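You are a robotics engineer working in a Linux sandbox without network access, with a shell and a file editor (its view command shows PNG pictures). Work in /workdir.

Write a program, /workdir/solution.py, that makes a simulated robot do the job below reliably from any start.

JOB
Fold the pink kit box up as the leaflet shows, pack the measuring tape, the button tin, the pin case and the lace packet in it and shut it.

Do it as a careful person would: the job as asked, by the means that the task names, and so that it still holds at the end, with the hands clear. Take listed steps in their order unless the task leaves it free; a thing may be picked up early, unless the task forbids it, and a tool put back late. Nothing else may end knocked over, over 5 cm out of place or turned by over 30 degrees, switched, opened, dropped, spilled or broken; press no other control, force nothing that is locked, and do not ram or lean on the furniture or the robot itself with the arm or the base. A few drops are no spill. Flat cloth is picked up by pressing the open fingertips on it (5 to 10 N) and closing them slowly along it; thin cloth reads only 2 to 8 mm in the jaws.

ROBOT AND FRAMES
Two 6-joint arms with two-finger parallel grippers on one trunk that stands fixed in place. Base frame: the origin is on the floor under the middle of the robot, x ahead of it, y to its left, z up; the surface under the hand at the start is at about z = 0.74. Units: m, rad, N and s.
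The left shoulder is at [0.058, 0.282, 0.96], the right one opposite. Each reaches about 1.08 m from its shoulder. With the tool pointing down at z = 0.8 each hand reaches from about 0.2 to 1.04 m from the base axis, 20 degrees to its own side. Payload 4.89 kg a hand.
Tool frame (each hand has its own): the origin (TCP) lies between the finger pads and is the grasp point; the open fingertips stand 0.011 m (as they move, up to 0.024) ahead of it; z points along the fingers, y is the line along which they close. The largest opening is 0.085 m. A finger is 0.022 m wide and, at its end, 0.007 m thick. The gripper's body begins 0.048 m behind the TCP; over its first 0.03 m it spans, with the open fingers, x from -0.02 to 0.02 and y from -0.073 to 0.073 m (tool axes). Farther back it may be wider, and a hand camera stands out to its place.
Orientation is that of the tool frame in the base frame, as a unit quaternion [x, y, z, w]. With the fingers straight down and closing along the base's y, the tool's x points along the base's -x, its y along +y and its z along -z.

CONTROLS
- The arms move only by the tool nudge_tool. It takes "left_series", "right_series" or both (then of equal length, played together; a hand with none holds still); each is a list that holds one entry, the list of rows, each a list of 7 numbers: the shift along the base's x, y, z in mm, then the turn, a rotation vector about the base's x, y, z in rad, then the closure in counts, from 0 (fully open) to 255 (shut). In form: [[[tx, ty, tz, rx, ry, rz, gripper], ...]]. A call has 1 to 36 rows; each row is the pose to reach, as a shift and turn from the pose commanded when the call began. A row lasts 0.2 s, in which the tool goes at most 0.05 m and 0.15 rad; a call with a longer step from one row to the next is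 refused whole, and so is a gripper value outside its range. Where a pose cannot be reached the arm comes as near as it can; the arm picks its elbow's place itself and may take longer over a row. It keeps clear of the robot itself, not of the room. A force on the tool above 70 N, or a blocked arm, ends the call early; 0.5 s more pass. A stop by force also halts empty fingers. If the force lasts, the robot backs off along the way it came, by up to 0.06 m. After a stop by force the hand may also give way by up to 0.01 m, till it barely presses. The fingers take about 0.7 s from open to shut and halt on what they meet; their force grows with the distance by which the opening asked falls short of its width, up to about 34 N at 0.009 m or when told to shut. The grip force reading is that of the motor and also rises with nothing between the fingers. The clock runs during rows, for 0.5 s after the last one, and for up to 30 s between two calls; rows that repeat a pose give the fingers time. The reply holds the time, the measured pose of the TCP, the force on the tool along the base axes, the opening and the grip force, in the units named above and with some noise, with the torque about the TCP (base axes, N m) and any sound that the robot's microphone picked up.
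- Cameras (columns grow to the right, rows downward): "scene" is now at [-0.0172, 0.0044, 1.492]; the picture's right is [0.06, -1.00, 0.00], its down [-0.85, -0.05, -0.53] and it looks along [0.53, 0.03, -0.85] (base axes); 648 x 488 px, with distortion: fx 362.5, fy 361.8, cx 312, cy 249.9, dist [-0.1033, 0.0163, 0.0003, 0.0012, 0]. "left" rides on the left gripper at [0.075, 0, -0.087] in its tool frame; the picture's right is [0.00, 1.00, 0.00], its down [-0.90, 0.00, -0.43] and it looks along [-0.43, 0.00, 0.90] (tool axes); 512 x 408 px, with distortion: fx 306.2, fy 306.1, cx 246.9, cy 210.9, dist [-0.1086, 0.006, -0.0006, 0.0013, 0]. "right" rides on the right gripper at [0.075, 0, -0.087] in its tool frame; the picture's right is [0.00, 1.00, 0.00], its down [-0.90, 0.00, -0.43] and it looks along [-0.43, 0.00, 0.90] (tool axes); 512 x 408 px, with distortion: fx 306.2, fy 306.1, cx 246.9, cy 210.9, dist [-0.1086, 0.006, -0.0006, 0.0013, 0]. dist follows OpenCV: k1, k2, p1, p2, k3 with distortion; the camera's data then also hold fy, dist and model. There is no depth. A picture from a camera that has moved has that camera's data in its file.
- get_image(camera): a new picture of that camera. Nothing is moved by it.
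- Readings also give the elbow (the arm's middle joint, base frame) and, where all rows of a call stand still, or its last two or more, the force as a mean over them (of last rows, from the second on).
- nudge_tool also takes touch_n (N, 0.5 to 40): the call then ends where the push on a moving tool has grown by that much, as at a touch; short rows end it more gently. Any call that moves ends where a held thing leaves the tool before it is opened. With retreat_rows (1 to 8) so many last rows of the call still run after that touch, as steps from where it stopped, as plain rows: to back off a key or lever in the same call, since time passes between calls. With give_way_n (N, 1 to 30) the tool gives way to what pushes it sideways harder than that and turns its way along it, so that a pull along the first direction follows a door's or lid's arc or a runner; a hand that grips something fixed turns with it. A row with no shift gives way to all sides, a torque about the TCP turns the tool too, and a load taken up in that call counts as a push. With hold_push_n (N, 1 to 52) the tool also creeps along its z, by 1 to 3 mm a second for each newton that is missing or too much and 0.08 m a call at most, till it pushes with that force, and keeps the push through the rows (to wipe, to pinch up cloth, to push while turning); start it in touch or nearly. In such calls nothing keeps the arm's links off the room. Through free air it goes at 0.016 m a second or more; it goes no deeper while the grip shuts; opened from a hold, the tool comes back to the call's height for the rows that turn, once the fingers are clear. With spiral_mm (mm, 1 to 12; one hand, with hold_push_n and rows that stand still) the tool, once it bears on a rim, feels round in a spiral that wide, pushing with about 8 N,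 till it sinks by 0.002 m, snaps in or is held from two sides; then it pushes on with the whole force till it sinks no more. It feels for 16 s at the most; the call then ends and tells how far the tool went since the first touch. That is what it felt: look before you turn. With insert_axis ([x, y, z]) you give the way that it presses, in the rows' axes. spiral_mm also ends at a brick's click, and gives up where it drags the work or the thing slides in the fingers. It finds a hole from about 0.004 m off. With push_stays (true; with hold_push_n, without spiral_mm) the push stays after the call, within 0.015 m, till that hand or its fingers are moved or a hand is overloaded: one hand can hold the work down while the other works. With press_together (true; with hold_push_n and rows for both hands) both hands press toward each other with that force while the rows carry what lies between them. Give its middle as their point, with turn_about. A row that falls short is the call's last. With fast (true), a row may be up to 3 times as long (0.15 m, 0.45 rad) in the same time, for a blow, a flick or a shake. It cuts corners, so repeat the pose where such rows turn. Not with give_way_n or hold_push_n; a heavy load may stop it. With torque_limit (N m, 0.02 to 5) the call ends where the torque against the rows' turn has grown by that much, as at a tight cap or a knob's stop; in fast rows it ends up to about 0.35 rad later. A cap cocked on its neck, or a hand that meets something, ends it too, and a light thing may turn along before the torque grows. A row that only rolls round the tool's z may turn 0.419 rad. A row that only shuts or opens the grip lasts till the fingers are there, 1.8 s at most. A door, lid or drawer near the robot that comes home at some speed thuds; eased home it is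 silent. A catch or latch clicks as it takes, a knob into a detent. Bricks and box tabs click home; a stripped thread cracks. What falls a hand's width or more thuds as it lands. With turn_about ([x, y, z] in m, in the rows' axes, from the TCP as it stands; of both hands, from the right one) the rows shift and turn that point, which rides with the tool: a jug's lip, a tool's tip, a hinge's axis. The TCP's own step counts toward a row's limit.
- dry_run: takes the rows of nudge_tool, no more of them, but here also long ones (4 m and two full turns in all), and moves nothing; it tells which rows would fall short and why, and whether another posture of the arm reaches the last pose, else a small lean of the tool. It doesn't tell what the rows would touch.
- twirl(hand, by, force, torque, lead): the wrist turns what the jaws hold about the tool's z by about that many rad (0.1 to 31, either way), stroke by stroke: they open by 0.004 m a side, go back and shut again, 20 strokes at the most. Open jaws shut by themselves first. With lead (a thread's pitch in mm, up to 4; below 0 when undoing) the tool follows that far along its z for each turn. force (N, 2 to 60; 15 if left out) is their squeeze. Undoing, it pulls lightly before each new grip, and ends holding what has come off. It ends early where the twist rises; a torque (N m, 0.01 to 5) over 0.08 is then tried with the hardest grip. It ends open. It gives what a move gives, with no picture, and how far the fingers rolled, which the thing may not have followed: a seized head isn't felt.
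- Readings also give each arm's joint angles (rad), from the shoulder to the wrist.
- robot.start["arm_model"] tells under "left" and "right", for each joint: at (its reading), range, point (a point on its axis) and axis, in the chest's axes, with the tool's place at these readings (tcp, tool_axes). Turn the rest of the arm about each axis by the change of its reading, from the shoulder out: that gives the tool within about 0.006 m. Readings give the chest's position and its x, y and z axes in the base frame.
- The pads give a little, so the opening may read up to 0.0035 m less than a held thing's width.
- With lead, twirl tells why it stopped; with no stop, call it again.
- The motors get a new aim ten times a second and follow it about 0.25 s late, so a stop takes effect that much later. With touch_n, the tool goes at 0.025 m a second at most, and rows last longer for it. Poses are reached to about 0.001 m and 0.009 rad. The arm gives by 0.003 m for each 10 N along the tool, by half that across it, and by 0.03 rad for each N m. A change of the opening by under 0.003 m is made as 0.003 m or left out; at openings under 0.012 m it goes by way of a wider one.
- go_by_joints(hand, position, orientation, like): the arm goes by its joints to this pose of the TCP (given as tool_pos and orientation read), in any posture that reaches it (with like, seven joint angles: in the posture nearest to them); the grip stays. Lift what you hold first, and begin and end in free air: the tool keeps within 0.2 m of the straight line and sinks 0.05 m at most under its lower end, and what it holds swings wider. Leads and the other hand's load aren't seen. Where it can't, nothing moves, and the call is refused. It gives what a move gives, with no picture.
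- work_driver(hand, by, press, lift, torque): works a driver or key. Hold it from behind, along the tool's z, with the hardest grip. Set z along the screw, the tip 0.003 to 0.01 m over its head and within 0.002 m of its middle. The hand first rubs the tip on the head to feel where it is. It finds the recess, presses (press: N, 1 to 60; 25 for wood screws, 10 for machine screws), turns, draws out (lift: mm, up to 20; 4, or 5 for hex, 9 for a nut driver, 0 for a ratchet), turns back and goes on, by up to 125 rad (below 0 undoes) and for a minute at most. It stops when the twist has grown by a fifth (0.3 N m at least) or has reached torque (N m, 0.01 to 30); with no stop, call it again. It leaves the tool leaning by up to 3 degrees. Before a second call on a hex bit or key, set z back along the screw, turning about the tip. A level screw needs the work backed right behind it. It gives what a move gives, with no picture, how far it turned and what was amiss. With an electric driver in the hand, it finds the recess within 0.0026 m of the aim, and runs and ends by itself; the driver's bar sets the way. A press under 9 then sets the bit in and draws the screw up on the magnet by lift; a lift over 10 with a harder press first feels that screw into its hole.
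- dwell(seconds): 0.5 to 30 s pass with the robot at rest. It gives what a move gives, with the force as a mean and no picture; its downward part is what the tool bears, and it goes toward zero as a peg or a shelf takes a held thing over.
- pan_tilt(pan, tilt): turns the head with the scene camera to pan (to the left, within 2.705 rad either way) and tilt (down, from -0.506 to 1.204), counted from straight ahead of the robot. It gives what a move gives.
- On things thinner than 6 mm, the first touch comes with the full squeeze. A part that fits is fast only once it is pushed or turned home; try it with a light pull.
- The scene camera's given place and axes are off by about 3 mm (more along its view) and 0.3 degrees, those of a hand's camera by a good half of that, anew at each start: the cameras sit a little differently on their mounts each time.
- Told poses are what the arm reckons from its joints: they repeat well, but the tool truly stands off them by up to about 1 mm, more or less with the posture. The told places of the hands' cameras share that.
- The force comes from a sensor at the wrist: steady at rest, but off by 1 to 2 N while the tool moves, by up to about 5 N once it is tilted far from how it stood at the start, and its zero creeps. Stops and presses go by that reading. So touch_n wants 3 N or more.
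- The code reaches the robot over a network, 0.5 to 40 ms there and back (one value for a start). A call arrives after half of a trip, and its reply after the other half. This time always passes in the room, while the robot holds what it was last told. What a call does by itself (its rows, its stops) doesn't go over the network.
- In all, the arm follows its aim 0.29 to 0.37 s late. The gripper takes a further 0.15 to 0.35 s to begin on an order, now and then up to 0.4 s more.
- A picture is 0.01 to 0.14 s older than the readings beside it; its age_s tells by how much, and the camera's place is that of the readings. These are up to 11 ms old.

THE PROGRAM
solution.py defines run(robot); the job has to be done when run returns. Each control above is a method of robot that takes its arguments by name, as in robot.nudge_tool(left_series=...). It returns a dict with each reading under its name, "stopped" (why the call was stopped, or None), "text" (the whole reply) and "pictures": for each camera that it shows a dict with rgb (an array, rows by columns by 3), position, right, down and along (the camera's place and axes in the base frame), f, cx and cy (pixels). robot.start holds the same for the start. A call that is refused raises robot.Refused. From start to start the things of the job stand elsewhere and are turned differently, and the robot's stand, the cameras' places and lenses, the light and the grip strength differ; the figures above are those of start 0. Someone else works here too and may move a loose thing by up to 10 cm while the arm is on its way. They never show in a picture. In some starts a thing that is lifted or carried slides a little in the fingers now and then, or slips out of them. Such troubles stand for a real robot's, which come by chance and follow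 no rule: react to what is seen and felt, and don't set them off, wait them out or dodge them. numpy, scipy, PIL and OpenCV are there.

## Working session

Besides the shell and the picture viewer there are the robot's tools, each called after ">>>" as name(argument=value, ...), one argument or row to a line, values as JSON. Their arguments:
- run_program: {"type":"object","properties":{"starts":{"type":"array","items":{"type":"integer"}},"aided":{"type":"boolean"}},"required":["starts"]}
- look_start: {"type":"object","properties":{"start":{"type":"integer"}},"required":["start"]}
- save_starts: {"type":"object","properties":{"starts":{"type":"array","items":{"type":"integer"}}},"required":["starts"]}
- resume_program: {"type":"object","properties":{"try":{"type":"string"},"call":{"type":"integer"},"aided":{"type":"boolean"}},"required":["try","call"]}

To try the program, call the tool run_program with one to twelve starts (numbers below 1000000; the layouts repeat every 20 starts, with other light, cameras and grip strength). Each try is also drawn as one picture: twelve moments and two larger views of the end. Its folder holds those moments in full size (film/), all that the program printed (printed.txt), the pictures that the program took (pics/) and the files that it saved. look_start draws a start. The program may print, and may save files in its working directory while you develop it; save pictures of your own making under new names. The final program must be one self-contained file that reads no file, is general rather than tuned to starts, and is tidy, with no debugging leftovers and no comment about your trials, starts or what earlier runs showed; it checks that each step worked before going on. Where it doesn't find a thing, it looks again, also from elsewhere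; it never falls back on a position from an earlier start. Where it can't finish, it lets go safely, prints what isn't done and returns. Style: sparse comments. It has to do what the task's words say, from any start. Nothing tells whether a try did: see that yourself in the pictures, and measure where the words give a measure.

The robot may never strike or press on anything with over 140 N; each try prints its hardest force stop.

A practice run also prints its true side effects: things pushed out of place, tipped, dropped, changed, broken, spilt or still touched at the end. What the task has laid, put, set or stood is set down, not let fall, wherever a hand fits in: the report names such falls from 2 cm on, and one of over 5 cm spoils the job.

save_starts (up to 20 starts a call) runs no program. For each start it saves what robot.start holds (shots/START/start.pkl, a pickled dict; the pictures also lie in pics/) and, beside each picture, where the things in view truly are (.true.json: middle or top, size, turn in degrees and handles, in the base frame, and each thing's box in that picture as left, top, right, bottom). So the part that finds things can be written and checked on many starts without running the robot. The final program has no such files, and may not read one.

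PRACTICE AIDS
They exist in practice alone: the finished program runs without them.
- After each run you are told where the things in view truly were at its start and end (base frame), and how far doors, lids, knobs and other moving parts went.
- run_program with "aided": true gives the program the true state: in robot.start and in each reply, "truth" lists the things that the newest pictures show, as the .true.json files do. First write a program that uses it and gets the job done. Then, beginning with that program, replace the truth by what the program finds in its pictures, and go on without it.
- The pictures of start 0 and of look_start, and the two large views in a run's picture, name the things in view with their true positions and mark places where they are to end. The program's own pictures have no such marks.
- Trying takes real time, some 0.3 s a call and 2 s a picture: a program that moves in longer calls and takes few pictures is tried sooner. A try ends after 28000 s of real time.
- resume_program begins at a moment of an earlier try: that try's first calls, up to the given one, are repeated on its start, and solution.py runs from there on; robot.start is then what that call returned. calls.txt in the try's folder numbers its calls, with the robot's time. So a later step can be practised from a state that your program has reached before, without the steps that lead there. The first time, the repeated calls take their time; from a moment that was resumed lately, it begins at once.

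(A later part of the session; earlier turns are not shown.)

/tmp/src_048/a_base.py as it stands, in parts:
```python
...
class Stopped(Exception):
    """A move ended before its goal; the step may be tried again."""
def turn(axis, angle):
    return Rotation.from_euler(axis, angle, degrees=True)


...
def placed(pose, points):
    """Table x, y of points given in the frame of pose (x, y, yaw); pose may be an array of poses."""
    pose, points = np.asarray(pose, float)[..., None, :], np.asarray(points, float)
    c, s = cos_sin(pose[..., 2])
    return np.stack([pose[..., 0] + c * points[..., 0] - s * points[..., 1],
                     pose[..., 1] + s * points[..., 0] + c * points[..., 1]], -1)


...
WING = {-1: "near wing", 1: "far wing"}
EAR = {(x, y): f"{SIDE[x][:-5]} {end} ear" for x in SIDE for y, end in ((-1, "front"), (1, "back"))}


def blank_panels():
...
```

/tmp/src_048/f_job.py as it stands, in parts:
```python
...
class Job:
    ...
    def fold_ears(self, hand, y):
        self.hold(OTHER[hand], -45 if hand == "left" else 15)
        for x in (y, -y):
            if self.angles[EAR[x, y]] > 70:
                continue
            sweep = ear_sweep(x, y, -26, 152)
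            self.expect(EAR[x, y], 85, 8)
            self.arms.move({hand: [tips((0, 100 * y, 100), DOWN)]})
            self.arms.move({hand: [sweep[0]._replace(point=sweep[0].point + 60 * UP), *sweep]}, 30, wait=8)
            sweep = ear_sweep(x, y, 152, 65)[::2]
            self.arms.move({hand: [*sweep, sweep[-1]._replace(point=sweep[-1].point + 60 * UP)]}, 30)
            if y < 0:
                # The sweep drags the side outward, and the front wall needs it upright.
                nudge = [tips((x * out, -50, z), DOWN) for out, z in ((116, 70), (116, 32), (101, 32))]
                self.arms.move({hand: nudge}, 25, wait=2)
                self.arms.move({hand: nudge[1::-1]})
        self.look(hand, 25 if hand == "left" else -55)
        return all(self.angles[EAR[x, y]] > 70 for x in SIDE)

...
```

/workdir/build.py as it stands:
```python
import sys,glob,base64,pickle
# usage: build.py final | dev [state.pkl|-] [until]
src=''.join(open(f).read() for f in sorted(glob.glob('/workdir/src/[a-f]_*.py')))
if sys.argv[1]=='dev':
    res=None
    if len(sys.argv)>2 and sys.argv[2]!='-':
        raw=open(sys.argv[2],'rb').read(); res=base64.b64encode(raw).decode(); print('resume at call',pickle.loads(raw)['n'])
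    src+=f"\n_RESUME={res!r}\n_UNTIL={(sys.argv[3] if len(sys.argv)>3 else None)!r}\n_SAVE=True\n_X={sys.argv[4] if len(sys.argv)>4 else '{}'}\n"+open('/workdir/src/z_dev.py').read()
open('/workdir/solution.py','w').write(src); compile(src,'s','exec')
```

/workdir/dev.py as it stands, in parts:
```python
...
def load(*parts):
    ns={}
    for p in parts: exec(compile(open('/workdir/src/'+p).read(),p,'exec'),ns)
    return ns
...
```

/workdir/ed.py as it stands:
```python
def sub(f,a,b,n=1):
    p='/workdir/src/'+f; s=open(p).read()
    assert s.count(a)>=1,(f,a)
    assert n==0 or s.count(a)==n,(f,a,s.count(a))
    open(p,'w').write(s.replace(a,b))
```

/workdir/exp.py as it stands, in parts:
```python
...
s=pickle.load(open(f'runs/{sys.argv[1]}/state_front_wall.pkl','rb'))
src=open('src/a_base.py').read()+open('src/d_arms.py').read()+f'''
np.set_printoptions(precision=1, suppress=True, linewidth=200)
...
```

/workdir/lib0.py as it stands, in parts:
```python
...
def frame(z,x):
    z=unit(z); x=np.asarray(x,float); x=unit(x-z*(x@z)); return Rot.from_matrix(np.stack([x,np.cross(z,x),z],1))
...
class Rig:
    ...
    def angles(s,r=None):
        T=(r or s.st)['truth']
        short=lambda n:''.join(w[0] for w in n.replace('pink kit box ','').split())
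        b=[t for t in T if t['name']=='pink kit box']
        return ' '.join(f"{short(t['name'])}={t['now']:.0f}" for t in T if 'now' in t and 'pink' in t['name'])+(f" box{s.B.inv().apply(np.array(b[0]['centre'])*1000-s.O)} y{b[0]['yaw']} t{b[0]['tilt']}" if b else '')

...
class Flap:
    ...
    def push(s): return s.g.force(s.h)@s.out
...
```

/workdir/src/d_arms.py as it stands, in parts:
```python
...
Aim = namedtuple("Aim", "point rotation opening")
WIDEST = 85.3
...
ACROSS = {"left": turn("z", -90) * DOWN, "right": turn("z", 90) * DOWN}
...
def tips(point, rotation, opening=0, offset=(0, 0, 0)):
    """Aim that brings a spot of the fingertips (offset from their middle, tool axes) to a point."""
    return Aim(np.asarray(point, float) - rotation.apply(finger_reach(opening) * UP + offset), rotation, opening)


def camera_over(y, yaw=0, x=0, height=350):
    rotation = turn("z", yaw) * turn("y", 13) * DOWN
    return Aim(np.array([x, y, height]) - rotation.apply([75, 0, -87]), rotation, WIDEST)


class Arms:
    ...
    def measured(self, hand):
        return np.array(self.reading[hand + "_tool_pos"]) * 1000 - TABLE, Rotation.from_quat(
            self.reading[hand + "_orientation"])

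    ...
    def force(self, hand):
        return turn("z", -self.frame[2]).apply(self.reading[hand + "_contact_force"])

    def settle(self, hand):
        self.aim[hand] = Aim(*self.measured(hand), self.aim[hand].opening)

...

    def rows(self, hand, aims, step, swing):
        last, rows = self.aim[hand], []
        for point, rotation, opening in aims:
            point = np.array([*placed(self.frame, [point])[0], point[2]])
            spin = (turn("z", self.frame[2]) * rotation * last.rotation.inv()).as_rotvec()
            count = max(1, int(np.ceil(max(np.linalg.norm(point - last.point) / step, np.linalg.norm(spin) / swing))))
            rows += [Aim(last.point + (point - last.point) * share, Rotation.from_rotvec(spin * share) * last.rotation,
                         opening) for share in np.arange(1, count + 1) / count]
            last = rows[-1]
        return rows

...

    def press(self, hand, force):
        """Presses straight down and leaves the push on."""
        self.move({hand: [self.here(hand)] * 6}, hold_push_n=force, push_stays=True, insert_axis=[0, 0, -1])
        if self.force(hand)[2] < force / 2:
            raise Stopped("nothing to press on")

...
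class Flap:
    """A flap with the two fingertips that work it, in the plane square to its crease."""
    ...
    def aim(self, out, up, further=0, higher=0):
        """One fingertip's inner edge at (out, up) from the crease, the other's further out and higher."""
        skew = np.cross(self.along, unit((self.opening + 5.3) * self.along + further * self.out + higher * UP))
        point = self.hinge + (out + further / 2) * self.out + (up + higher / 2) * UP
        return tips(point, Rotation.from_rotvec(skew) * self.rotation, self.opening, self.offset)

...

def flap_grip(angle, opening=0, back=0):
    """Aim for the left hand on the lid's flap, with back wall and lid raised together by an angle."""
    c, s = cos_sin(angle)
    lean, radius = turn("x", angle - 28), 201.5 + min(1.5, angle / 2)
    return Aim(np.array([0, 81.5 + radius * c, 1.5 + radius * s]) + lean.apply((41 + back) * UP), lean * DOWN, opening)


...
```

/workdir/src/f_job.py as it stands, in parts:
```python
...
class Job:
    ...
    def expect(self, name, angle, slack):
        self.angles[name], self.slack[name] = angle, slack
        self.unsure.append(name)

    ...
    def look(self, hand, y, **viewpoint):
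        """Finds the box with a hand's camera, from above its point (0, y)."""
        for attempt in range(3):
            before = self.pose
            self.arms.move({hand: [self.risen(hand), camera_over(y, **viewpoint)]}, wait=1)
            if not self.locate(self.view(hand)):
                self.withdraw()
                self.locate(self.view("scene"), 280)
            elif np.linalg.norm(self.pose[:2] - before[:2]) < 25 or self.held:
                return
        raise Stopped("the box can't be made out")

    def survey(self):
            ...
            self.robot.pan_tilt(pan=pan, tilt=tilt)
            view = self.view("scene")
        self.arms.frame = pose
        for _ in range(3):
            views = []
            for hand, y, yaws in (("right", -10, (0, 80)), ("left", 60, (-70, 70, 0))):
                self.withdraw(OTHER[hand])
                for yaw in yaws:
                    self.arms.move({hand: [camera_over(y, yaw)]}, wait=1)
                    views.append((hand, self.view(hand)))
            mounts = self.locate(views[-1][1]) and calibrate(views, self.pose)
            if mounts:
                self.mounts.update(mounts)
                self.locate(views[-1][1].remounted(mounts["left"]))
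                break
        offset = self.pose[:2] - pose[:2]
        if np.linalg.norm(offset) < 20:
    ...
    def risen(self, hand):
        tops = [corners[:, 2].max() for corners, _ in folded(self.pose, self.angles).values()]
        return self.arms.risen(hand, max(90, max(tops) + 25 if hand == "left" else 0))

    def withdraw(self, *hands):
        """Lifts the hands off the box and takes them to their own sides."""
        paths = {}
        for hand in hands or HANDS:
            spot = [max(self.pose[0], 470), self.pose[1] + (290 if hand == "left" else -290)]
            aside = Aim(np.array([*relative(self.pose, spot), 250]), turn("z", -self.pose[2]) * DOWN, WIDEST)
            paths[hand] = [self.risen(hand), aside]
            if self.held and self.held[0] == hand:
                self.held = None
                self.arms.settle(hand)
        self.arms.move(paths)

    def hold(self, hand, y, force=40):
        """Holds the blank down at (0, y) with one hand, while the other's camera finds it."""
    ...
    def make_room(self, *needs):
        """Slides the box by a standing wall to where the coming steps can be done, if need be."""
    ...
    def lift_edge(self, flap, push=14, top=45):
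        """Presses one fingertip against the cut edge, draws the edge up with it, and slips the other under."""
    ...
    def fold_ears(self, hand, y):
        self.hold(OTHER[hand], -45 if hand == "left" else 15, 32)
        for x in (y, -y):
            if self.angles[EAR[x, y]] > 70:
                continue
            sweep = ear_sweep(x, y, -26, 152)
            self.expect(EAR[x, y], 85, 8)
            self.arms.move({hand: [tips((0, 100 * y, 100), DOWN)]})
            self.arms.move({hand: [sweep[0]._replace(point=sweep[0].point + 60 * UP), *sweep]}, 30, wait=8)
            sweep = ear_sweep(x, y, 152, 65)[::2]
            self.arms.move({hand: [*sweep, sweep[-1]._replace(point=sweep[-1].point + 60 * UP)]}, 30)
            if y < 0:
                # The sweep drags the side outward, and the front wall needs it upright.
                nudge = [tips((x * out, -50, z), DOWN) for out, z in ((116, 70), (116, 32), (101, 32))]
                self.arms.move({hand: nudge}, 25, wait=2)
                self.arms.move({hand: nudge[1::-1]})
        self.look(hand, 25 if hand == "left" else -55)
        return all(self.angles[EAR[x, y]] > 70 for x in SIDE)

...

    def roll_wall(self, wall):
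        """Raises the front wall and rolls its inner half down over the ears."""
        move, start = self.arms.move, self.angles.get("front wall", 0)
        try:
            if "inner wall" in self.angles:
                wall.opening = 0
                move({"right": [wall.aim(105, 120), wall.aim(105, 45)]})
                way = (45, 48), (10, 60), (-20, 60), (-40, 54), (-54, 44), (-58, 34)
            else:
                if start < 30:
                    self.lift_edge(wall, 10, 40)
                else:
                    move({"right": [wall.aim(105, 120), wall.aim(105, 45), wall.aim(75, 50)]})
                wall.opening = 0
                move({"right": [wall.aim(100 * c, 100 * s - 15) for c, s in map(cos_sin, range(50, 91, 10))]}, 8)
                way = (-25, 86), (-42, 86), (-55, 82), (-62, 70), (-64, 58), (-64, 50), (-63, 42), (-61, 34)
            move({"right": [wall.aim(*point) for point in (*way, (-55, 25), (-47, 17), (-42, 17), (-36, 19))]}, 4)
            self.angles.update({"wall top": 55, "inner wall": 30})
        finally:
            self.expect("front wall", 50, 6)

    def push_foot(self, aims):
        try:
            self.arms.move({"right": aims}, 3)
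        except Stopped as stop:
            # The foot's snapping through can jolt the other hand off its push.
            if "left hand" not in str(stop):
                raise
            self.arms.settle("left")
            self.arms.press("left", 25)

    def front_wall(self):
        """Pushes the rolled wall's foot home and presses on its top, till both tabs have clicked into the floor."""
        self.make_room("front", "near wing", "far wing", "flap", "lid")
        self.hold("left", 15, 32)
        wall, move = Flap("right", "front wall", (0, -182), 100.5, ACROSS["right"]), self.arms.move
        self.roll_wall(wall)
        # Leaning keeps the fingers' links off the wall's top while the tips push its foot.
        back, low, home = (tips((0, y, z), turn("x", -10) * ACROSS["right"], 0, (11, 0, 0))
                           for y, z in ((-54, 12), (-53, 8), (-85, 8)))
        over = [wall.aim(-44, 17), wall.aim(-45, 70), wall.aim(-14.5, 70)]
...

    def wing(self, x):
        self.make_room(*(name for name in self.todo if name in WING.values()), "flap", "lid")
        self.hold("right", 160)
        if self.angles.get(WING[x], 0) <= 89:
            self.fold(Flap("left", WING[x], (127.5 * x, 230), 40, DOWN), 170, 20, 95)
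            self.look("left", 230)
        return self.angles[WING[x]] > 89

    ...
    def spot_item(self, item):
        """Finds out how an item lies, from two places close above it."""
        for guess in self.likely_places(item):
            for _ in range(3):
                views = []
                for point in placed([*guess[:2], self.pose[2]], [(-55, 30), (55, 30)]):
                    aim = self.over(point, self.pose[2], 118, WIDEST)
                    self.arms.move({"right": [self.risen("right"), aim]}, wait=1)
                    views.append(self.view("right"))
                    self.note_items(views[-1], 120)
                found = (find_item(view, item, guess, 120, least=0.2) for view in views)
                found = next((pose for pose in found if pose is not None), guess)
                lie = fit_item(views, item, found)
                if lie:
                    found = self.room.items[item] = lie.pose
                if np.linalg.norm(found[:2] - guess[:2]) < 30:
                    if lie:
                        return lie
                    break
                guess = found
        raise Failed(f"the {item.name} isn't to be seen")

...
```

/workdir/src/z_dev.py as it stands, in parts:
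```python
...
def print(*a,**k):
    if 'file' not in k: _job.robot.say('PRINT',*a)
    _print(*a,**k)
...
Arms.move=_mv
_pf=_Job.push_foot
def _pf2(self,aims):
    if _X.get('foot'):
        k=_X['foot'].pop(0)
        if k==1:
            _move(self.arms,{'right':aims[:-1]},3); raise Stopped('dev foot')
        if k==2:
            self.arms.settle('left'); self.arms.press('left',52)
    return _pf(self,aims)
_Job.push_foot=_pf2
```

```bash
cd /workdir && python - <<'E'
from ed import sub
s=open('src/f_job.py').read()
a=s.index('    def roll_wall(self, wall):'); b=s.index('    def wing(self, x):')
new='''    def roll_wall(self, wall):
        """Raises the front wall and rolls its inner half down over the ears."""
        move, start = self.arms.move, self.angles.get("front wall", 0)
        try:
            if "inner wall" in self.angles:
                # Once rolled, the wall springs back to a low arch.
                wall.opening = 0
                move({"right": [wall.aim(105, 120), wall.aim(105, 51), wall.aim(55, 51)]})
                way = (-30, 51), (-40, 46), (-48, 36), (-52, 25)
            else:
                if start < 30:
                    self.lift_edge(wall, 10, 40)
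                else:
                    move({"right": [wall.aim(105, 120), wall.aim(105, 45), wall.aim(75, 50)]})
                wall.opening = 0
                move({"right": [wall.aim(100 * c, 100 * s - 15) for c, s in map(cos_sin, range(50, 91, 10))]}, 8)
                way = (-25, 86), (-42, 86), (-55, 82), (-62, 70), (-64, 58), (-64, 50), (-63, 42), (-61, 34), (-55, 25)
            move({"right": [wall.aim(*point) for point in (*way, (-47, 17), (-42, 17), (-36, 19))]}, 4)
            self.angles.update(ARCHED)
        finally:
            self.expect("front wall", 50, 6)

    def push_foot(self, step):
        """Pushes the inner wall's foot home; tells whether it was there to be pushed."""
        self.arms.move({"right": [foot_finger(-54, 12), foot_finger(-53), foot_finger(-59)]}, 3 * step)
        for _ in range(3):
            try:
                self.arms.move({"right": [foot_finger(-85)]}, step)
                break
            except Stopped as stop:
                # The foot's snapping over the floor can jolt the other hand off its push.
                if "left hand" not in str(stop):
                    raise
                self.arms.settle("left")
                self.arms.press("left", 40)
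        return self.arms.force("right")[1] > 8

    def lock_wall(self, wall):
        """Pushes the rolled wall's foot home and presses on its top, till both tabs have clicked into the floor."""
        move = self.arms.move
        over = [foot_finger(-54, 12), wall.aim(-45, 70), wall.aim(-14.5, 70)]
        move({"right": [wall.aim(-44, 17)]}, 3)
        standing = self.push_foot(1)
        for _ in range(3):
            if not (standing and self.push_foot(2.5)):
                break
            move({"right": [*over, wall.aim(-14.5, 56)]})
            move({"right": [wall.aim(-14.5, 41)]}, 3)
            if self.arms.clicks >= 2:
                return
            move({"right": over[:0:-1] + [wall.aim(-44, 17)]})
        move({"right": over[:2]})

    def front_wall(self):
        self.make_room("front", "near wing", "far wing", "flap", "lid")
        self.hold("left", 15)
        wall = Flap("right", "front wall", (0, -182), 100.5, ACROSS["right"])
        self.roll_wall(wall)
        self.lock_wall(wall)
        locked = self.arms.clicks >= (2 if self.tries < 3 else 1)
        if locked:
            self.angles.update(dict.fromkeys(("front wall", *ARCHED), 89.5))
        self.look("right", -55)
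        if not locked or abs(self.angles["front wall"] - 90) > 8:
            self.angles.update(ARCHED)
            return False
        for name in ("front wall", EAR[-1, -1], EAR[1, -1]):
            self.angles[name] = 89.5
            del self.slack[name]
        return True

'''
open('src/f_job.py','w').write(s[:a]+new+s[b:])
sub('f_job.py','''-45 if hand == "left" else 15, 32)
''','''-45 if hand == "left" else 15)
''')
sub('d_arms.py','''def flap_grip(angle''','''def foot_finger(y, z=8):
    """Aim for the shut fingers at the inner wall's foot; they lean to keep their links off its top."""
    return tips((0, y, z), turn("x", -10) * ACROSS["right"], 0, (11, 0, 0))


def flap_grip(angle''')
sub('a_base.py','''for y, end in ((-1, "front"), (1, "back"))}
''','''for y, end in ((-1, "front"), (1, "back"))}
ARCHED = {"wall top": 55, "inner wall": 35}
''')
s=open('src/z_dev.py').read()
s=s[:s.index('_pf=_Job.push_foot')]+'''_pf=_Job.push_foot
def _pf2(self,step):
    if _X.get('foot'):
        k=_X['foot'].pop(0)
        if k==1: raise Stopped('dev foot')
        if k==2:
            self.arms.settle('left'); self.arms.press('left',52)
        if k==3: step=5
    return _pf(self,step)
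_Job.push_foot=_pf2
'''
open('src/z_dev.py','w').write(s)
E
python build.py dev runs/056_start54/state_front_wall.pkl "near wing" "dict(foot=[3])"; python -c "
import pickle;print(pickle.load(open('runs/056_start54/state_front_wall.pkl','rb'))['job']['todo'])"
```

```text
resume at call 69
['front wall', 'near wing', 'far wing', 'flap', 'raise lid', 'measuring tape', 'button tin', 'pin case', 'lace packet', 'shut lid']
```

>>> resume_program(
  try="056_start54",
  call=69,
  aided=true,
)

```text
start 54: the program ran to its end; ended at 211 s after 26 calls; force stops 0; side effects: kit box is still touched; picture: runs/062_start54/film.png
truly, at the start (base frame, m): pink kit box middle [0.524, 0.149, 0.741], turned -13.0 degrees; measuring tape middle [0.747, -0.152, 0.752], turned 129.0 degrees; pink kit box inside top [0.524, 0.15, 0.743], turned -13.0 degrees; button tin middle [0.671, -0.175, 0.754], turned 101.0 degrees; pin case middle [0.603, -0.204, 0.753], turned 113.0 degrees; lace packet middle [0.532, -0.226, 0.752], turned 106.0 degrees; folded yellow t-shirt middle [0.712, -0.445, 0.771], turned -89.0 degrees; notions tray middle [0.638, -0.19, 0.745], turned 109.0 degrees; pink kit box back wall middle [0.547, 0.252, 0.741], turned to -0.0 degrees (shut 90.0, open 0.0); pink kit box right side middle [0.637, 0.123, 0.741], turned to 0.0 degrees (shut 90.0, open 0.0); pink kit box front wall middle [0.501, 0.045, 0.741], turned to -0.0 degrees (shut 90.0, open 0.0); folded yellow t-shirt middle [0.722, -0.441, 0.75], turned -91.0 degrees; pink kit box left side middle [0.411, 0.174, 0.741], turned to 0.0 degrees (shut 90.0, open 0.0); pink kit box right back ear middle [0.66, 0.226, 0.741], turned to 0.0 degrees (shut 90.0, open 0.0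); pink kit box wall top middle [0.494, 0.019, 0.741], turned to -0.0 degrees (shut 90.0, open 0.0); pink kit box right front ear middle [0.613, 0.018, 0.741], turned to -0.0 degrees (shut 90.0, open 0.0)
truly, at the end (base frame, m): pink kit box middle [0.526, 0.14, 0.741], turned -14.0 degrees; measuring tape middle [0.747, -0.152, 0.752], turned 129.0 degrees; pink kit box inside top [0.527, 0.142, 0.743], turned -14.0 degrees; button tin middle [0.671, -0.175, 0.754], turned 101.0 degrees; pin case middle [0.603, -0.204, 0.753], turned 113.0 degrees; lace packet middle [0.532, -0.226, 0.752], turned 106.0 degrees; pink kit box back wall middle [0.551, 0.243, 0.742], turned to 0.3 degrees (shut 90.0, open 0.0); pink kit box left back ear middle [0.482, 0.234, 0.766], turned to 84.6 degrees (shut 90.0, open 0.0); pink kit box right back ear middle [0.608, 0.204, 0.766], turned to 84.7 degrees (shut 90.0, open 0.0); pink kit box left side middle [0.437, 0.162, 0.766], turned to 89.1 degrees (shut 90.0, open 0.0); pink kit box right side middle [0.616, 0.119, 0.766], turned to 89.0 degrees (shut 90.0, open 0.0); pink kit box inner wall middle [0.509, 0.068, 0.766], turned to 93.3 degrees (shut 90.0, open 0.0); pink kit box wall top middle [0.508, 0.064, 0.79], turned to 85.8 degrees (shut 90.0, open 0.0); pink kit box front wall middle [0.507, 0.061, 0.766], turned to 89.4 degrees (shut 90.0, open 0.0); pink kit box left front ear middle [0.447, 0.079, 0.766], turned to 89.6 degrees (shut 90.0, open 0.0); pink kit box right front ear middle [0.569, 0.05, 0.766], turned to 89.6 degrees (shut 90.0, open 0.0)
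truly, parts that move: pink kit box back wall turns from 90 (shut) to 0 (open) degrees: -0 at the start, -0 to 0.4 on the way, 0.3 at the end; pink kit box right side turns from 90 (shut) to 0 (open) degrees: 0 at the start, 0 to 145.7 on the way, 89 at the end; pink kit box front wall turns from 90 (shut) to 0 (open) degrees: -0 at the start, -0 to 90.5 on the way, 89.4 at the end; pink kit box left side turns from 90 (shut) to 0 (open) degrees: 0 at the start, 0 to 146.9 on the way, 89.1 at the end; pink kit box right back ear turns from 90 (shut) to 0 (open) degrees: 0 at the start, -26.4 to 155.2 on the way, 84.7 at the end; pink kit box wall top turns from 90 (shut) to 0 (open) degrees: -0 at the start, -0 to 97.1 on the way, 85.8 at the end; pink kit box right front ear turns from 90 (shut) to 0 (open) degrees: -0 at the start, -26.5 to 152.2 on the way, 89.6 at the end; pink kit box lid flap turns from 90 (shut) to 0 (open) degrees: 0 at the start, 0 to 0 on the way, 0 at the end
```

```bash
cd /workdir && d=$(ls -d runs/* | tail -1); sed -e 's/ \(nbe\|fbe\|bw\|ns\|fs\|l\|f\|nwg\|fwg\)=[-0-9]*//g' $d/moves.txt | cut -c1-150 | tail -n +9 | head -30; cat $d/printed.txt
```

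```text
77 172.7 roll_wall lF[-1.9  3.  30. ]@[ 1.7 16.3  7.7] r[  0.6 -92.1  86.2] F[-0.7 -1.8  0.3] o0.0 iw=6 wt=7 fw=85 nfe=89 ffe=89
78 180.6 roll_wall lF[-1.8  2.6 30.3]@[ 1.7 16.3  7.8] r[  0.5 -36.4  23.8] F[1.1 4.6 2.1] o0.0 iw=39 wt=97 fw=88 nfe=90 ffe=90
79 182.6 roll_wall lF[-0.8  0.  33. ]@[ 1.8 15.7  7.7] r[  0.3 -50.8  19.8] F[-0.1 10.7 -0.3] o0.0 iw=62 wt=97 fw=89 nfe=90 ffe=90
80 183.9 lock_wall lF[-0.8  0.2 33.2]@[ 1.7 15.6  7.7] r[  1.  -46.4  17.8] F[-0.6  0.8  2.2] o0.0 iw=57 wt=97 fw=89 nfe=90 ffe=90
81 185.5 push_foot lF[-1.3 -0.4 33.5]@[ 1.6 15.6  7.7] r[  0.8 -46.3   6. ] F[2.2 7.1 0.3] o0.0 iw=62 fw=89 wt=97 nfe=90 ffe=90
82 187.4 push_foot lF[ -0.4 -13.4  31.3]@[ 1.5 10.7  7.9] r[  0.9 -63.5  12.3] F[-1.2 28.1 10.7] o0.0 iw=85 wt=81 fw=89 nfe=90 ffe=90
83 189 ! ['stopped in row 6 (right hand): the held thing left the tool; the commanded pose is now the measured one']
83 188.9 push_foot lF[ -0.9 -11.6  30.7]@[ 1.5 11.   7.9] r[  1.1 -43.9   9.9] F[1.1 0.8 0.6] o0.0 iw=62 fw=86 wt=77 nfe=89 ffe=89
84 190.1 push_foot lF[ -1.2 -11.3  31.4]@[ 1.5 11.3  7.9] r[  0.3 -46.    4.4] F[ 3.7  9.1 -4.2] o0.0 iw=70 fw=85 wt=70 nfe=89 ffe=89
85 193.0 push_foot lF[ -1.2 -11.4  31. ]@[ 1.5 11.2  7.9] r[ -0.4 -70.1   7.8] F[ 0.4 11.9  0.7] o0.0 iw=108 fw=90 wt=70 nfe=90 ffe=90
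86 194 ! ['stopped in row 3 (right hand): the held thing left the tool; the commanded pose is now the measured one']
86 194.2 lock_wall lF[-1.1 -9.4 30.8]@[ 1.6 11.9  7.8] r[ -1.  -45.6  55.8] F[ 0.4 -0.6 -0.5] o0.0 wt=70 iw=108 fw=90 nfe=90 ffe=90
87 195.6 lock_wall lF[-1.  -7.7 30.1]@[ 1.6 12.1  7.7] r[  0.1 -77.2  55.9] F[-0.4 -0.6  0.3] o0.0 wt=70 iw=108 fw=90 nfe=90 ffe=90
88 197.3 lock_wall lF[-1.2 -6.6 32.4]@[ 1.5 12.3  7.6] r[  0.4 -77.1  52. ] F[-2.8 -4.4 23.7] o0.0 wt=70 iw=108 fw=90 nfe=90 ffe=90
89 198.8 lock_wall lF[-2.  -7.2 33.3]@[ 1.6 12.4  7.6] r[  0.  -47.7  17.2] F[ 0.4 -0.5  0.6] o0.0 iw=108 wt=70 fw=90 nfe=90 ffe=90
90 200.4 push_foot lF[-1.6 -6.8 33.1]@[ 1.6 12.5  7.6] r[ -0.2 -48.1   5.6] F[0.  0.  0.3] o0.0 iw=108 fw=90 wt=70 nfe=90 ffe=90
91 203.3 push_foot lF[-1.9 -6.7 33.1]@[ 1.7 12.5  7.7] r[  0.3 -70.3   6.3] F[1.6 9.7 0.3] o0.0 iw=109 fw=90 wt=71 nfe=90 ffe=90
92 205.1 lock_wall lF[-2.2 -5.5 33.2]@[ 1.7 12.5  7.7] r[  0.2 -77.   56.5] F[-0.1 -0.1  0.5] o0.0 wt=75 iw=104 fw=90 nfe=90 ffe=90
93 207 ! ['heard: click, click']
93 206.8 lock_wall lF[-0.9 -6.1 32. ]@[ 1.7 12.6  7.7] r[  0.7 -76.   50.3] F[-1.7 -1.6 19.9] o0.0 wt=86 iw=94 fw=90 nfe=90 ffe=91
94 210.6 look lF[-1.7 -6.  32.8]@[ 1.8 12.7  7.7] r[ 48.2 -55.2 224.6] F[-0.   0.2 -0.2] o85.1 iw=93 wt=86 fw=89 nfe=90 ffe=90
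95 211 see True 131 [524.9 139.5 -13.5] [-1.1 -0.5  0.5] fw*=90/89
95 211 == near wing real 316
```

```bash
cd /workdir && python - <<'E'
from ed import sub
sub('f_job.py','''        for _ in range(3):
            try:
                self.arms.move({"right": [foot_finger(-85)]}, step)
                break
            except''','''        for y in (-85, -87.5, -90, -92.5):
            try:
                self.arms.move({"right": [foot_finger(y)]}, step)
                if self.arms.force("right")[1] > 18:
                    break
            except''')
E
sed -n '/def shut_lid/,/# -- the whole/p' src/f_job.py >/dev/null; grep -n "fingers don't get down" -B14 -A12 runs/056_start56/moves.txt | sed -e 's/ [a-z]*=[-0-9]*//g' | cut -c1-170; grep -n "fingers don't get down" -B10 -A12 runs/056_start40/dev.txt | cut -c1-170 | tail -16
```

```text
185-177 373.1 pack r[33.5 39.  66.9] F[-0.2  0.2 -0.1] o50.0
186-178 373 see True 135 [576.2 105.5  -1. ] [-0.8 -0.5 -0. ]/85/86
187-179 378.4 set_down r[33.1 39.2  4.5] F[-0.   0.8  1.2] o50.0
188-180 379.7 set_down r[33.1 39.2  4.5] F[0.4 0.7 0.9] o59.6
189-181 381.4 spot_item r[-21.3  68.9 109.7] F[0.3 0.6 0.2] o85.1
190-183 383.3 spot_item r[ 88.9  68.7 117.9] F[-0.3  0.8  0.3] o85.1
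191-184 383 item measuring tape box [34.1 39.2] z 13.6 tilt 12 w 50 err [ 0.4 -0.6  2.6] yaw 31 true tilt 0 0.3s
192-184 383= button tin real 529
193-185 384.7 withdraw l[ -4.5 290.5 239.2] F[-0.   0.4  0. ] o85.1
194-186 387.4 spot_item r[   5.9 -239.7  117.5] F[-0.1  1.3  0.4] o85.1
195-188 389.2 spot_item r[ 115.9 -239.2  117.7] F[-0.5  0.8  0.4] o85.1
196-189 389 item button tin box [  61.8 -270.6] z 15.4 tilt 4 w 48 err [ 0.1 -0.9  1.4] yaw -88 true tilt 0 0.3s
197-190 391.3 grip r[  62.4 -270.7   44.1] F[0.2 1.  0.6] o62.5
198-191 393.0 grip r[  63.1 -270.4   23.1] F[-0.1 -0.1  2.5] o62.9
199:191 393 PRINT button tin: the fingers don't get down beside the button tin
200-192 396.5 withdraw l[ -5.  289.5 239.5] F[ 0.   0.  -0.1] o85.1 r[   3.7 -290.   231.4] F[-0.3  0.6 -0.1] o85.1
201-193 398.8 look l[ 51.1  59.7 287.7] F[ 0.6  0.5 -0.1] o85.1
202-194 399 see True 205 [577.  104.7  -0.9] [-0.  -1.3  0.1]/85/86
203-195 401.0 withdraw l[ -5.1 289.6 239.3] F[0.4 0.3 0.6] o85.1
204-196 404.5 spot_item r[   5.3 -240.8  117.8] F[-0.3  0.3  0.9] o85.1
205-198 406.2 spot_item r[ 115.6 -240.9  117.6] F[-0.7  0.8  0.5] o85.1
206-199 406 item button tin box [ 120.4 -285. ] z 14.6 tilt 12 w 48 err [-0.3 -1.2  0.6] yaw -80 true tilt 0 0.3s
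207-200 408.1 spot_item r[  64.5 -254.9  117.8] F[0.5 1.1 0.4] o85.1
208-202 409.9 spot_item r[ 174.5 -255.4  117.6] F[-0.3  0.7  0.5] o85.1
209-203 410 item button tin box [ 120.6 -285. ] z 14.8 tilt 8 w 48 err [-0.2 -1.2  0.8] yaw -84 true tilt 0 0.4s
210-204 412.0 grip r[ 119.4 -284.8   45.5] F[-0.4  0.6  0.3] o62.5
211-205 413.9 grip r[ 119.5 -284.9   10.4] F[-0.4  0.8  1.1] o62.5
36-172 352 see True 166 [515.7 181.9   0.4] [ 0.7 -3.1  0.4] bw*=28/29
37-172 352 == measuring tape real 479
38-177 361 item measuring tape box [-170.9 -318.2] z 13.7 tilt 4 w 50 err [0.9 0.6 1.7] yaw -16 true tilt 0 0.3s
39:179 364 PRINT measuring tape: the fingers don't get down beside the measuring tape
40-182 371 see True 201 [515.5 184.1   0.4] [ 0.5 -0.9  0.4]
41-187 379 item measuring tape box [-151.6 -343.5] z 15.5 tilt 14 w 50 err [1.3 1.6 3.5] yaw 38 true tilt 0 0.3s
42-191 383 item measuring tape box [-151.4 -344. ] z 14.3 tilt 3 w 50 err [1.4 1.2 2.3] yaw -23 true tilt 0 0.3s
43-196 394 see True 96 [516.  184.3   0.3] [ 1.  -0.7  0.3]
44-202 403 item measuring tape box [33.6 39.5] z 13.4 tilt 12 w 50 err [0.9 1.8 2.4] yaw -33 true tilt 0 0.3s
45-202 403 == button tin real 535
46-207 410 item button tin box [ -92.6 -329.1] z 15.7 tilt 6 w 48 err [1.2 1.4 1.7] yaw 54 true tilt 0 0.3s
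47-212 420 see True 99 [515.3 184.6   0.2] [ 0.3 -0.4  0.2]
48-218 430 item button tin box [-34.9  43.3] z 12.9 tilt 8 w 48 err [ 0.4  2.1 -0.1] yaw 14 true tilt 0 0.3s
49-218 430 == pin case real 585
50-223 435 item pin case box [ -17.7 -328.8] z 8.3 tilt 0 w 40 err [ 2.   2.2 -4.7] yaw 1 true tilt 0 0.3s
51-228 444 see True 98 [515.  185.    0.2] [0.  0.  0.2]
```

```bash
cd /workdir && grep -H PRINT runs/048_*/dev.txt runs/052_*/dev.txt runs/056_*/dev.txt | grep -v -E "folded, packed|start29|start34|start54" | cut -c1-150; python - <<'E'
import glob,re
import numpy as np
# box jumps between consecutive sightings that weren't made by make_room
for f in sorted(glob.glob('runs/04[8]_*/dev.txt')+glob.glob('runs/05[26]_*/dev.txt')):
    mv=open(f.replace('dev.txt','moves.txt')).read()
    last=None;out=[]
    for l in mv.split('\n'):
        m=re.search(r'see True \d+ \[([^\]]*)\]',l)
        if m:
            p=np.array(m[1].split(),float)
            if last is not None and np.linalg.norm(p[:2]-last[:2])>8 and not slid: out.append((l.split()[0],round(np.linalg.norm(p[:2]-last[:2]))))
            last=p; slid=False
        if re.search(r'o4[34]\.\d',l): slid=True
    if out: print(f,out)
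E
```

```text
runs/048_start0/dev.txt:102 222 PRINT front wall: not right yet
runs/048_start11/dev.txt:89 193 PRINT front wall: not right yet
runs/048_start11/dev.txt:184 398 PRINT lace packet: stopped in row 22 (right hand): the held thing left the tool; the commanded pose is now the measur
runs/048_start11/dev.txt:196 415 PRINT lace packet: the lace packet isn't between the fingers
runs/048_start11/dev.txt:204 429 PRINT lace packet: the lace packet isn't between the fingers
runs/048_start11/dev.txt:220 459 PRINT Stopped: the lace packet isn't to be seen. Not done: lace packet, pin case, button tin, measuring tape, shut li
runs/048_start16/dev.txt:87 186 PRINT front wall: not right yet
runs/048_start8/dev.txt:101 224 PRINT front wall: not right yet
runs/048_start8/dev.txt:213 448 PRINT measuring tape: the measuring tape isn't between the fingers
runs/048_start8/dev.txt:224 467 PRINT measuring tape: out of reach
runs/052_start25/dev.txt:233 479 PRINT button tin: the button tin isn't between the fingers
runs/052_start38/dev.txt:173 361 PRINT measuring tape: the fingers don't get down beside the measuring tape
runs/056_start40/dev.txt:179 364 PRINT measuring tape: the fingers don't get down beside the measuring tape
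runs/056_start53/dev.txt:129 273 PRINT front wall: not right yet
runs/056_start56/dev.txt:191 393 PRINT button tin: the fingers don't get down beside the button tin
runs/048_start11/dev.txt [('208', 24)]
runs/052_start29/dev.txt [('96', 24), ('112', 9), ('208', 127), ('215', 130), ('217', 79), ('219', 19)]
runs/052_start32/dev.txt [('87', 9)]
runs/052_start34/dev.txt [('84', 24)]
runs/056_start53/dev.txt [('129', 10)]
runs/056_start54/dev.txt [('100', 8)]
```

```bash
cd /workdir && sed -n '/== measuring tape/,/== shut/p' runs/048_start8/moves.txt | sed -e 's/ [a-z]*=[-0-9]*//g' | cut -c1-200 | head -50; grep -n "out of reach" runs/049_start8/dev.txt | head
```

```text
208 440= measuring tape real 681
209 443.0 spot_item r[ -94.3 -319.   114.8] F[0.6 1.1 0.1] o85.3
210 443 item measuring tape [ 296. -191.    0.] 0.84 (array([  1.,   1., -18.]), 0.752, 0) box [ -89.8 -319.8]
211 444.9 pack r[ -90.3 -319.7   45.3] F[0.6 0.7 0.2] o64.4
212 446.8 pack r[ -90.  -319.9   10.3] F[0.1 0.9 0.5] o64.4
213 448.4 pack r[ -90.  -319.9   10.3] F[0.1 0.7 0.6] o41.2
213 448 PRINT measuring tape: the measuring tape isn't between the fingers
214 451.5 withdraw l[-46.9 286.8 239.5] F[ 0.3 -0.  -0.1] o84.7 r[  79.3 -279.6  226.9] F[ 0.1  0.7 -0.6] o85.3
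215 453.8 look l[ 51.   59.6 288. ] F[-0.3 -0.1 -0.2] o84.7
216 454 see True 196 [454.2 104.2 -12.5] [-0.8  0.2  0.5]/84/94
217 457.1 spot_item r[ -90.1 -322.7  115. ] F[0.5 0.8 0.2] o85.3
218 457 item measuring tape [ 364. -211.    0.] 0.84 (array([  1.,   1., -24.]), 0.752, 0) box [ -19.6 -327.2]
219 458.6 spot_item r[ -19.1 -327.9  114.3] F[-0.3  0.9 -0.1] o85.3
220 459 item measuring tape [ 364. -211.    0.] 0.83 (array([  1.,   1., -24.]), 0.752, 0) box [ -19.6 -327.2]
221 459.9 pack r[ -19.7 -327.4   45.6] F[0.5 1.  0.2] o64.4
222 461.8 pack r[ -19.6 -327.5    9.9] F[0.2 0.7 0.2] o64.4
223 463.4 pack r[ -19.5 -327.5   10.1] F[-0.1  0.6  3.2] o49.3
224 467 ! ['right hand out of reach, approached as far as the arm can: row 15 (row 15: the arm would meet the other arm; s']
224 467.1 pack r[ 33.5 -54.2  67.1] F[-0.1  0.3  0.3] o49.3
224 467 PRINT measuring tape: out of reach
225 468.2 let_go r[ 33.6 -54.3  67.2] F[0.  0.4 0.6] o61.2
226 471.1 withdraw l[-47.4 286.4 239.1] F[ 0.2 -0.8  0.5] o84.7 r[  78.5 -279.9  231.4] F[-0.3  0.9 -0.1] o85.3
227 473.4 look l[ 50.7  59.7 287.9] F[ 0.1 -0.3 -0.6] o84.7
228 473 see True 198 [454.4 103.9 -12.5] [-0.6 -0.1  0.5]/84/94
229 476.6 spot_item r[ -20. -327.  115.] F[0.4 0.8 0.3] o84.7
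230 477 item measuring tape None 0.00  box 
231 479.6 withdraw l[-47.8 286.5 238.9] F[ 0.4 -0.5 -0.3] o84.7 r[  78.7 -279.9  239.3] F[ 0.4  0.6 -0.2] o85.3
232 480 item measuring tape [496.  54.   0.] 0.88 (array([15.,  1., 55.]), 0.769, 0) box [ 51.4 -39.7]
233 482.8 spot_item r[ 52.  -39.7 114.6] F[0.6 0.4 0.3] o84.7
234 483 item measuring tape [481.  61.   0.] 0.90 (array([ 0.,  8., 55.]), 0.769, 0) box [ 35.3 -36.1]
235 484.1 pack r[ 35.5 -36.1  45.4] F[0.7 0.7 0.3] o64.1
236 486.0 pack r[ 35.2 -36.2   9.6] F[0.1 0.8 0.1] o64.1
237 487.6 pack r[ 35.3 -36.3   9.8] F[0.3 0.7 0.2] o49.6
238 489.7 pack r[34.2 36.7 67.9] F[ 0.   0.4 -0.3] o49.6
239 490 item measuring tape [497.6 137.6   0. ] 0.49 (array([ 3.6, 12.6, 55. ]), 0.832, 0) box [34.9 42.3]
240 491.0 pack r[34.6 31.5 28.5] F[ 0.5  0.5 -0.2] o49.6
241 493.7 pack r[34.7 31.6  0.7] F[ 0.   0.4 -0.2] o49.6
242 495.3 pack r[34.7 31.6  0.8] F[0.2 0.3 0. ] o58.9
243 497.4 spot_item r[ 34.9  31.7 106.6] F[ 0.6  0.6 -0.4] o84.7
244 497 item measuring tape [494.5 118.4   0. ] 0.83 (array([ 1.5, -0.6, 55. ]), 0.751, 0) box [36.  22.9]
244 497= shut lid real 744grep: runs/049_start8/dev.txt: No such file or directory
```

```bash
cd /workdir && python - <<'E'
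from ed import sub
s=open('src/d_arms.py').read()
a=s.index('    def rows(self, hand'); b=s.index('    def press(self')
new='''    def on_table(self, paths):
        return {hand: [Aim(np.array([*placed(self.frame, [point])[0], point[2]]), turn("z", self.frame[2]) * rotation,
                           opening) for point, rotation, opening in aims] for hand, aims in paths.items()}

    def rows(self, hand, aims, step, swing):
        last, rows = self.aim[hand], []
        for point, rotation, opening in aims:
            spin = (rotation * last.rotation.inv()).as_rotvec()
            count = max(1, int(np.ceil(max(np.linalg.norm(point - last.point) / step, np.linalg.norm(spin) / swing))))
            rows += [Aim(last.point + (point - last.point) * share, Rotation.from_rotvec(spin * share) * last.rotation,
                         opening) for share in np.arange(1, count + 1) / count]
            last = rows[-1]
        return rows

    def planned(self, paths, step, swing, wait=0):
        plans = {hand: self.rows(hand, aims, step, swing) for hand, aims in paths.items()}
        count = max(map(len, plans.values())) + wait
        return {hand: rows + rows[-1:] * (count - len(rows)) for hand, rows in plans.items()}

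    def series(self, plans):
        return {hand + "_series": [[[*map(float, row.point - self.aim[hand].point),
                                     *map(float, (row.rotation * self.aim[hand].rotation.inv()).as_rotvec()),
                                     int(np.clip(round(255 * (1 - row.opening / WIDEST)), 0, 255))] for row in rows]]
                for hand, rows in plans.items()}

    def can_reach(self, paths):
        reply = self.robot.dry_run(**self.series(self.planned(self.on_table(paths), 1e4, 10)))
        return "every row is in reach" in reply["text"]

    def move(self, paths, step=45, swing=0.14, wait=0, laden=False, roughly=False, **options):
        """Moves one hand or both, step mm to a row, then waits some rows. A rough move may fall short."""
        plans = self.planned(self.on_table(paths), step, swing, wait)
        for _ in range(30):
            batch = {hand: rows[:36] for hand, rows in plans.items()}
            self.reading = self.robot.nudge_tool(**self.series(batch), **options)
            self.clicks += self.reading["text"].count("click")
            stop, short = self.reading["stopped"] or "", "out of reach" in self.reading["text"]
            for hand, rows in batch.items():
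                self.aim[hand] = rows[-1]
                point, rotation = self.measured(hand)
                miss = np.linalg.norm(point - rows[-1].point)
                astray = miss > 2.5 or (rotation * rows[-1].rotation.inv()).magnitude() > 0.03
                unloaded = np.linalg.norm(self.force(hand)) < 2 + miss / 2
                if stop or short or "hold_push_n" in options or (astray and unloaded):
                    self.settle(hand)
            done = 36
            if "held thing" in stop and not laden:
                # Card that slides off the fingertips counts as a thing let go.
                done = int(re.search(r"row (\\d+)", stop)[1]) - 1
            elif "as much as was asked" in stop:
                return
            elif stop or (short and not roughly):
                raise Stopped(stop or "out of reach")
            left_over = {hand: rows[done:] for hand, rows in plans.items()}
            if not any(left_over.values()):
                return
            plans = self.planned(left_over, 48, 0.145)
        raise Stopped("the move keeps being stopped")

'''
open('src/d_arms.py','w').write(s[:a]+new+s[b:])
sub('f_job.py','''camera_over(y, **viewpoint)]}, wait=1)''','''camera_over(y, **viewpoint)]}, wait=1, roughly=True)''')
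sub('f_job.py','''[camera_over(y, yaw)]}, wait=1)''','''[camera_over(y, yaw)]}, wait=1, roughly=True)''')
sub('f_job.py','''        self.arms.move(paths)

    def hold''','''        self.arms.move(paths, roughly=True)

    def hold''')
sub('f_job.py','''[self.risen("right"), aim]}, wait=1)''','''[self.risen("right"), aim]}, wait=1, roughly=True)''')
E
grep -n "out of reach" runs/04[8]_*/dev.txt runs/05[26]_*/dev.txt | grep '!' | cut -c1-200 | head; python build.py dev - none
```

```text
runs/048_start8/dev.txt:57:224 467 ! ['right hand out of reach, approached as far as the arm can: row 15 (row 15: the arm would meet the other arm; s']
runs/052_start29/dev.txt:45:212 451 ! ['right hand out of reach, approached as far as the arm can: row 3 (row 3: the arm would meet the other arm; sho']
runs/052_start29/dev.txt:50:223 468 ! ['right hand out of reach, approached as far as the arm can: row 4 (row 4: joint 3 at its end (1 is at the shoul']
runs/052_start29/dev.txt:53:230 481 ! ['right hand out of reach, approached as far as the arm can: row 4 (row 4: joint 3 at its end (1 is at the shoul']
runs/052_start29/dev.txt:56:237 495 ! ['right hand out of reach, approached as far as the arm can: row 4 (row 4: joint 3 at its end (1 is at the shoul']
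runs/052_start29/dev.txt:59:244 509 ! ['right hand out of reach, approached as far as the arm can: row 4 (row 4: joint 3 at its end (1 is at the shoul']
runs/052_start29/dev.txt:62:251 522 ! ['right hand out of reach, approached as far as the arm can: row 4 (row 4: joint 3 at its end (1 is at the shoul']
```

```bash
cd /workdir && ls && wc -l src/*.py solution.py && ls runs | tail -5
```

```text
build.py
dev.py
e.py
e_front.py
e_shut.py
e_sides.py
e_tab.py
e_wings.py
ed.py
exp.py
lay.py
layouts.pkl
lib0.py
pics
runs
shots
solution.py
src
start0
t1.py
t10.py
t11.py
t12.py
t13.py
t2.py
t3.py
t4.py
t5.py
t6.py
t7.py
t8.py
t9.py
tools.py
   120 src/a_base.py
   192 src/b_vision.py
   155 src/c_find.py
   204 src/d_arms.py
   128 src/e_plan.py
   590 src/f_job.py
    98 src/z_dev.py
  1492 solution.py
  2979 total
058_start54
059_start54
060_start54
061_start54
062_start54
```

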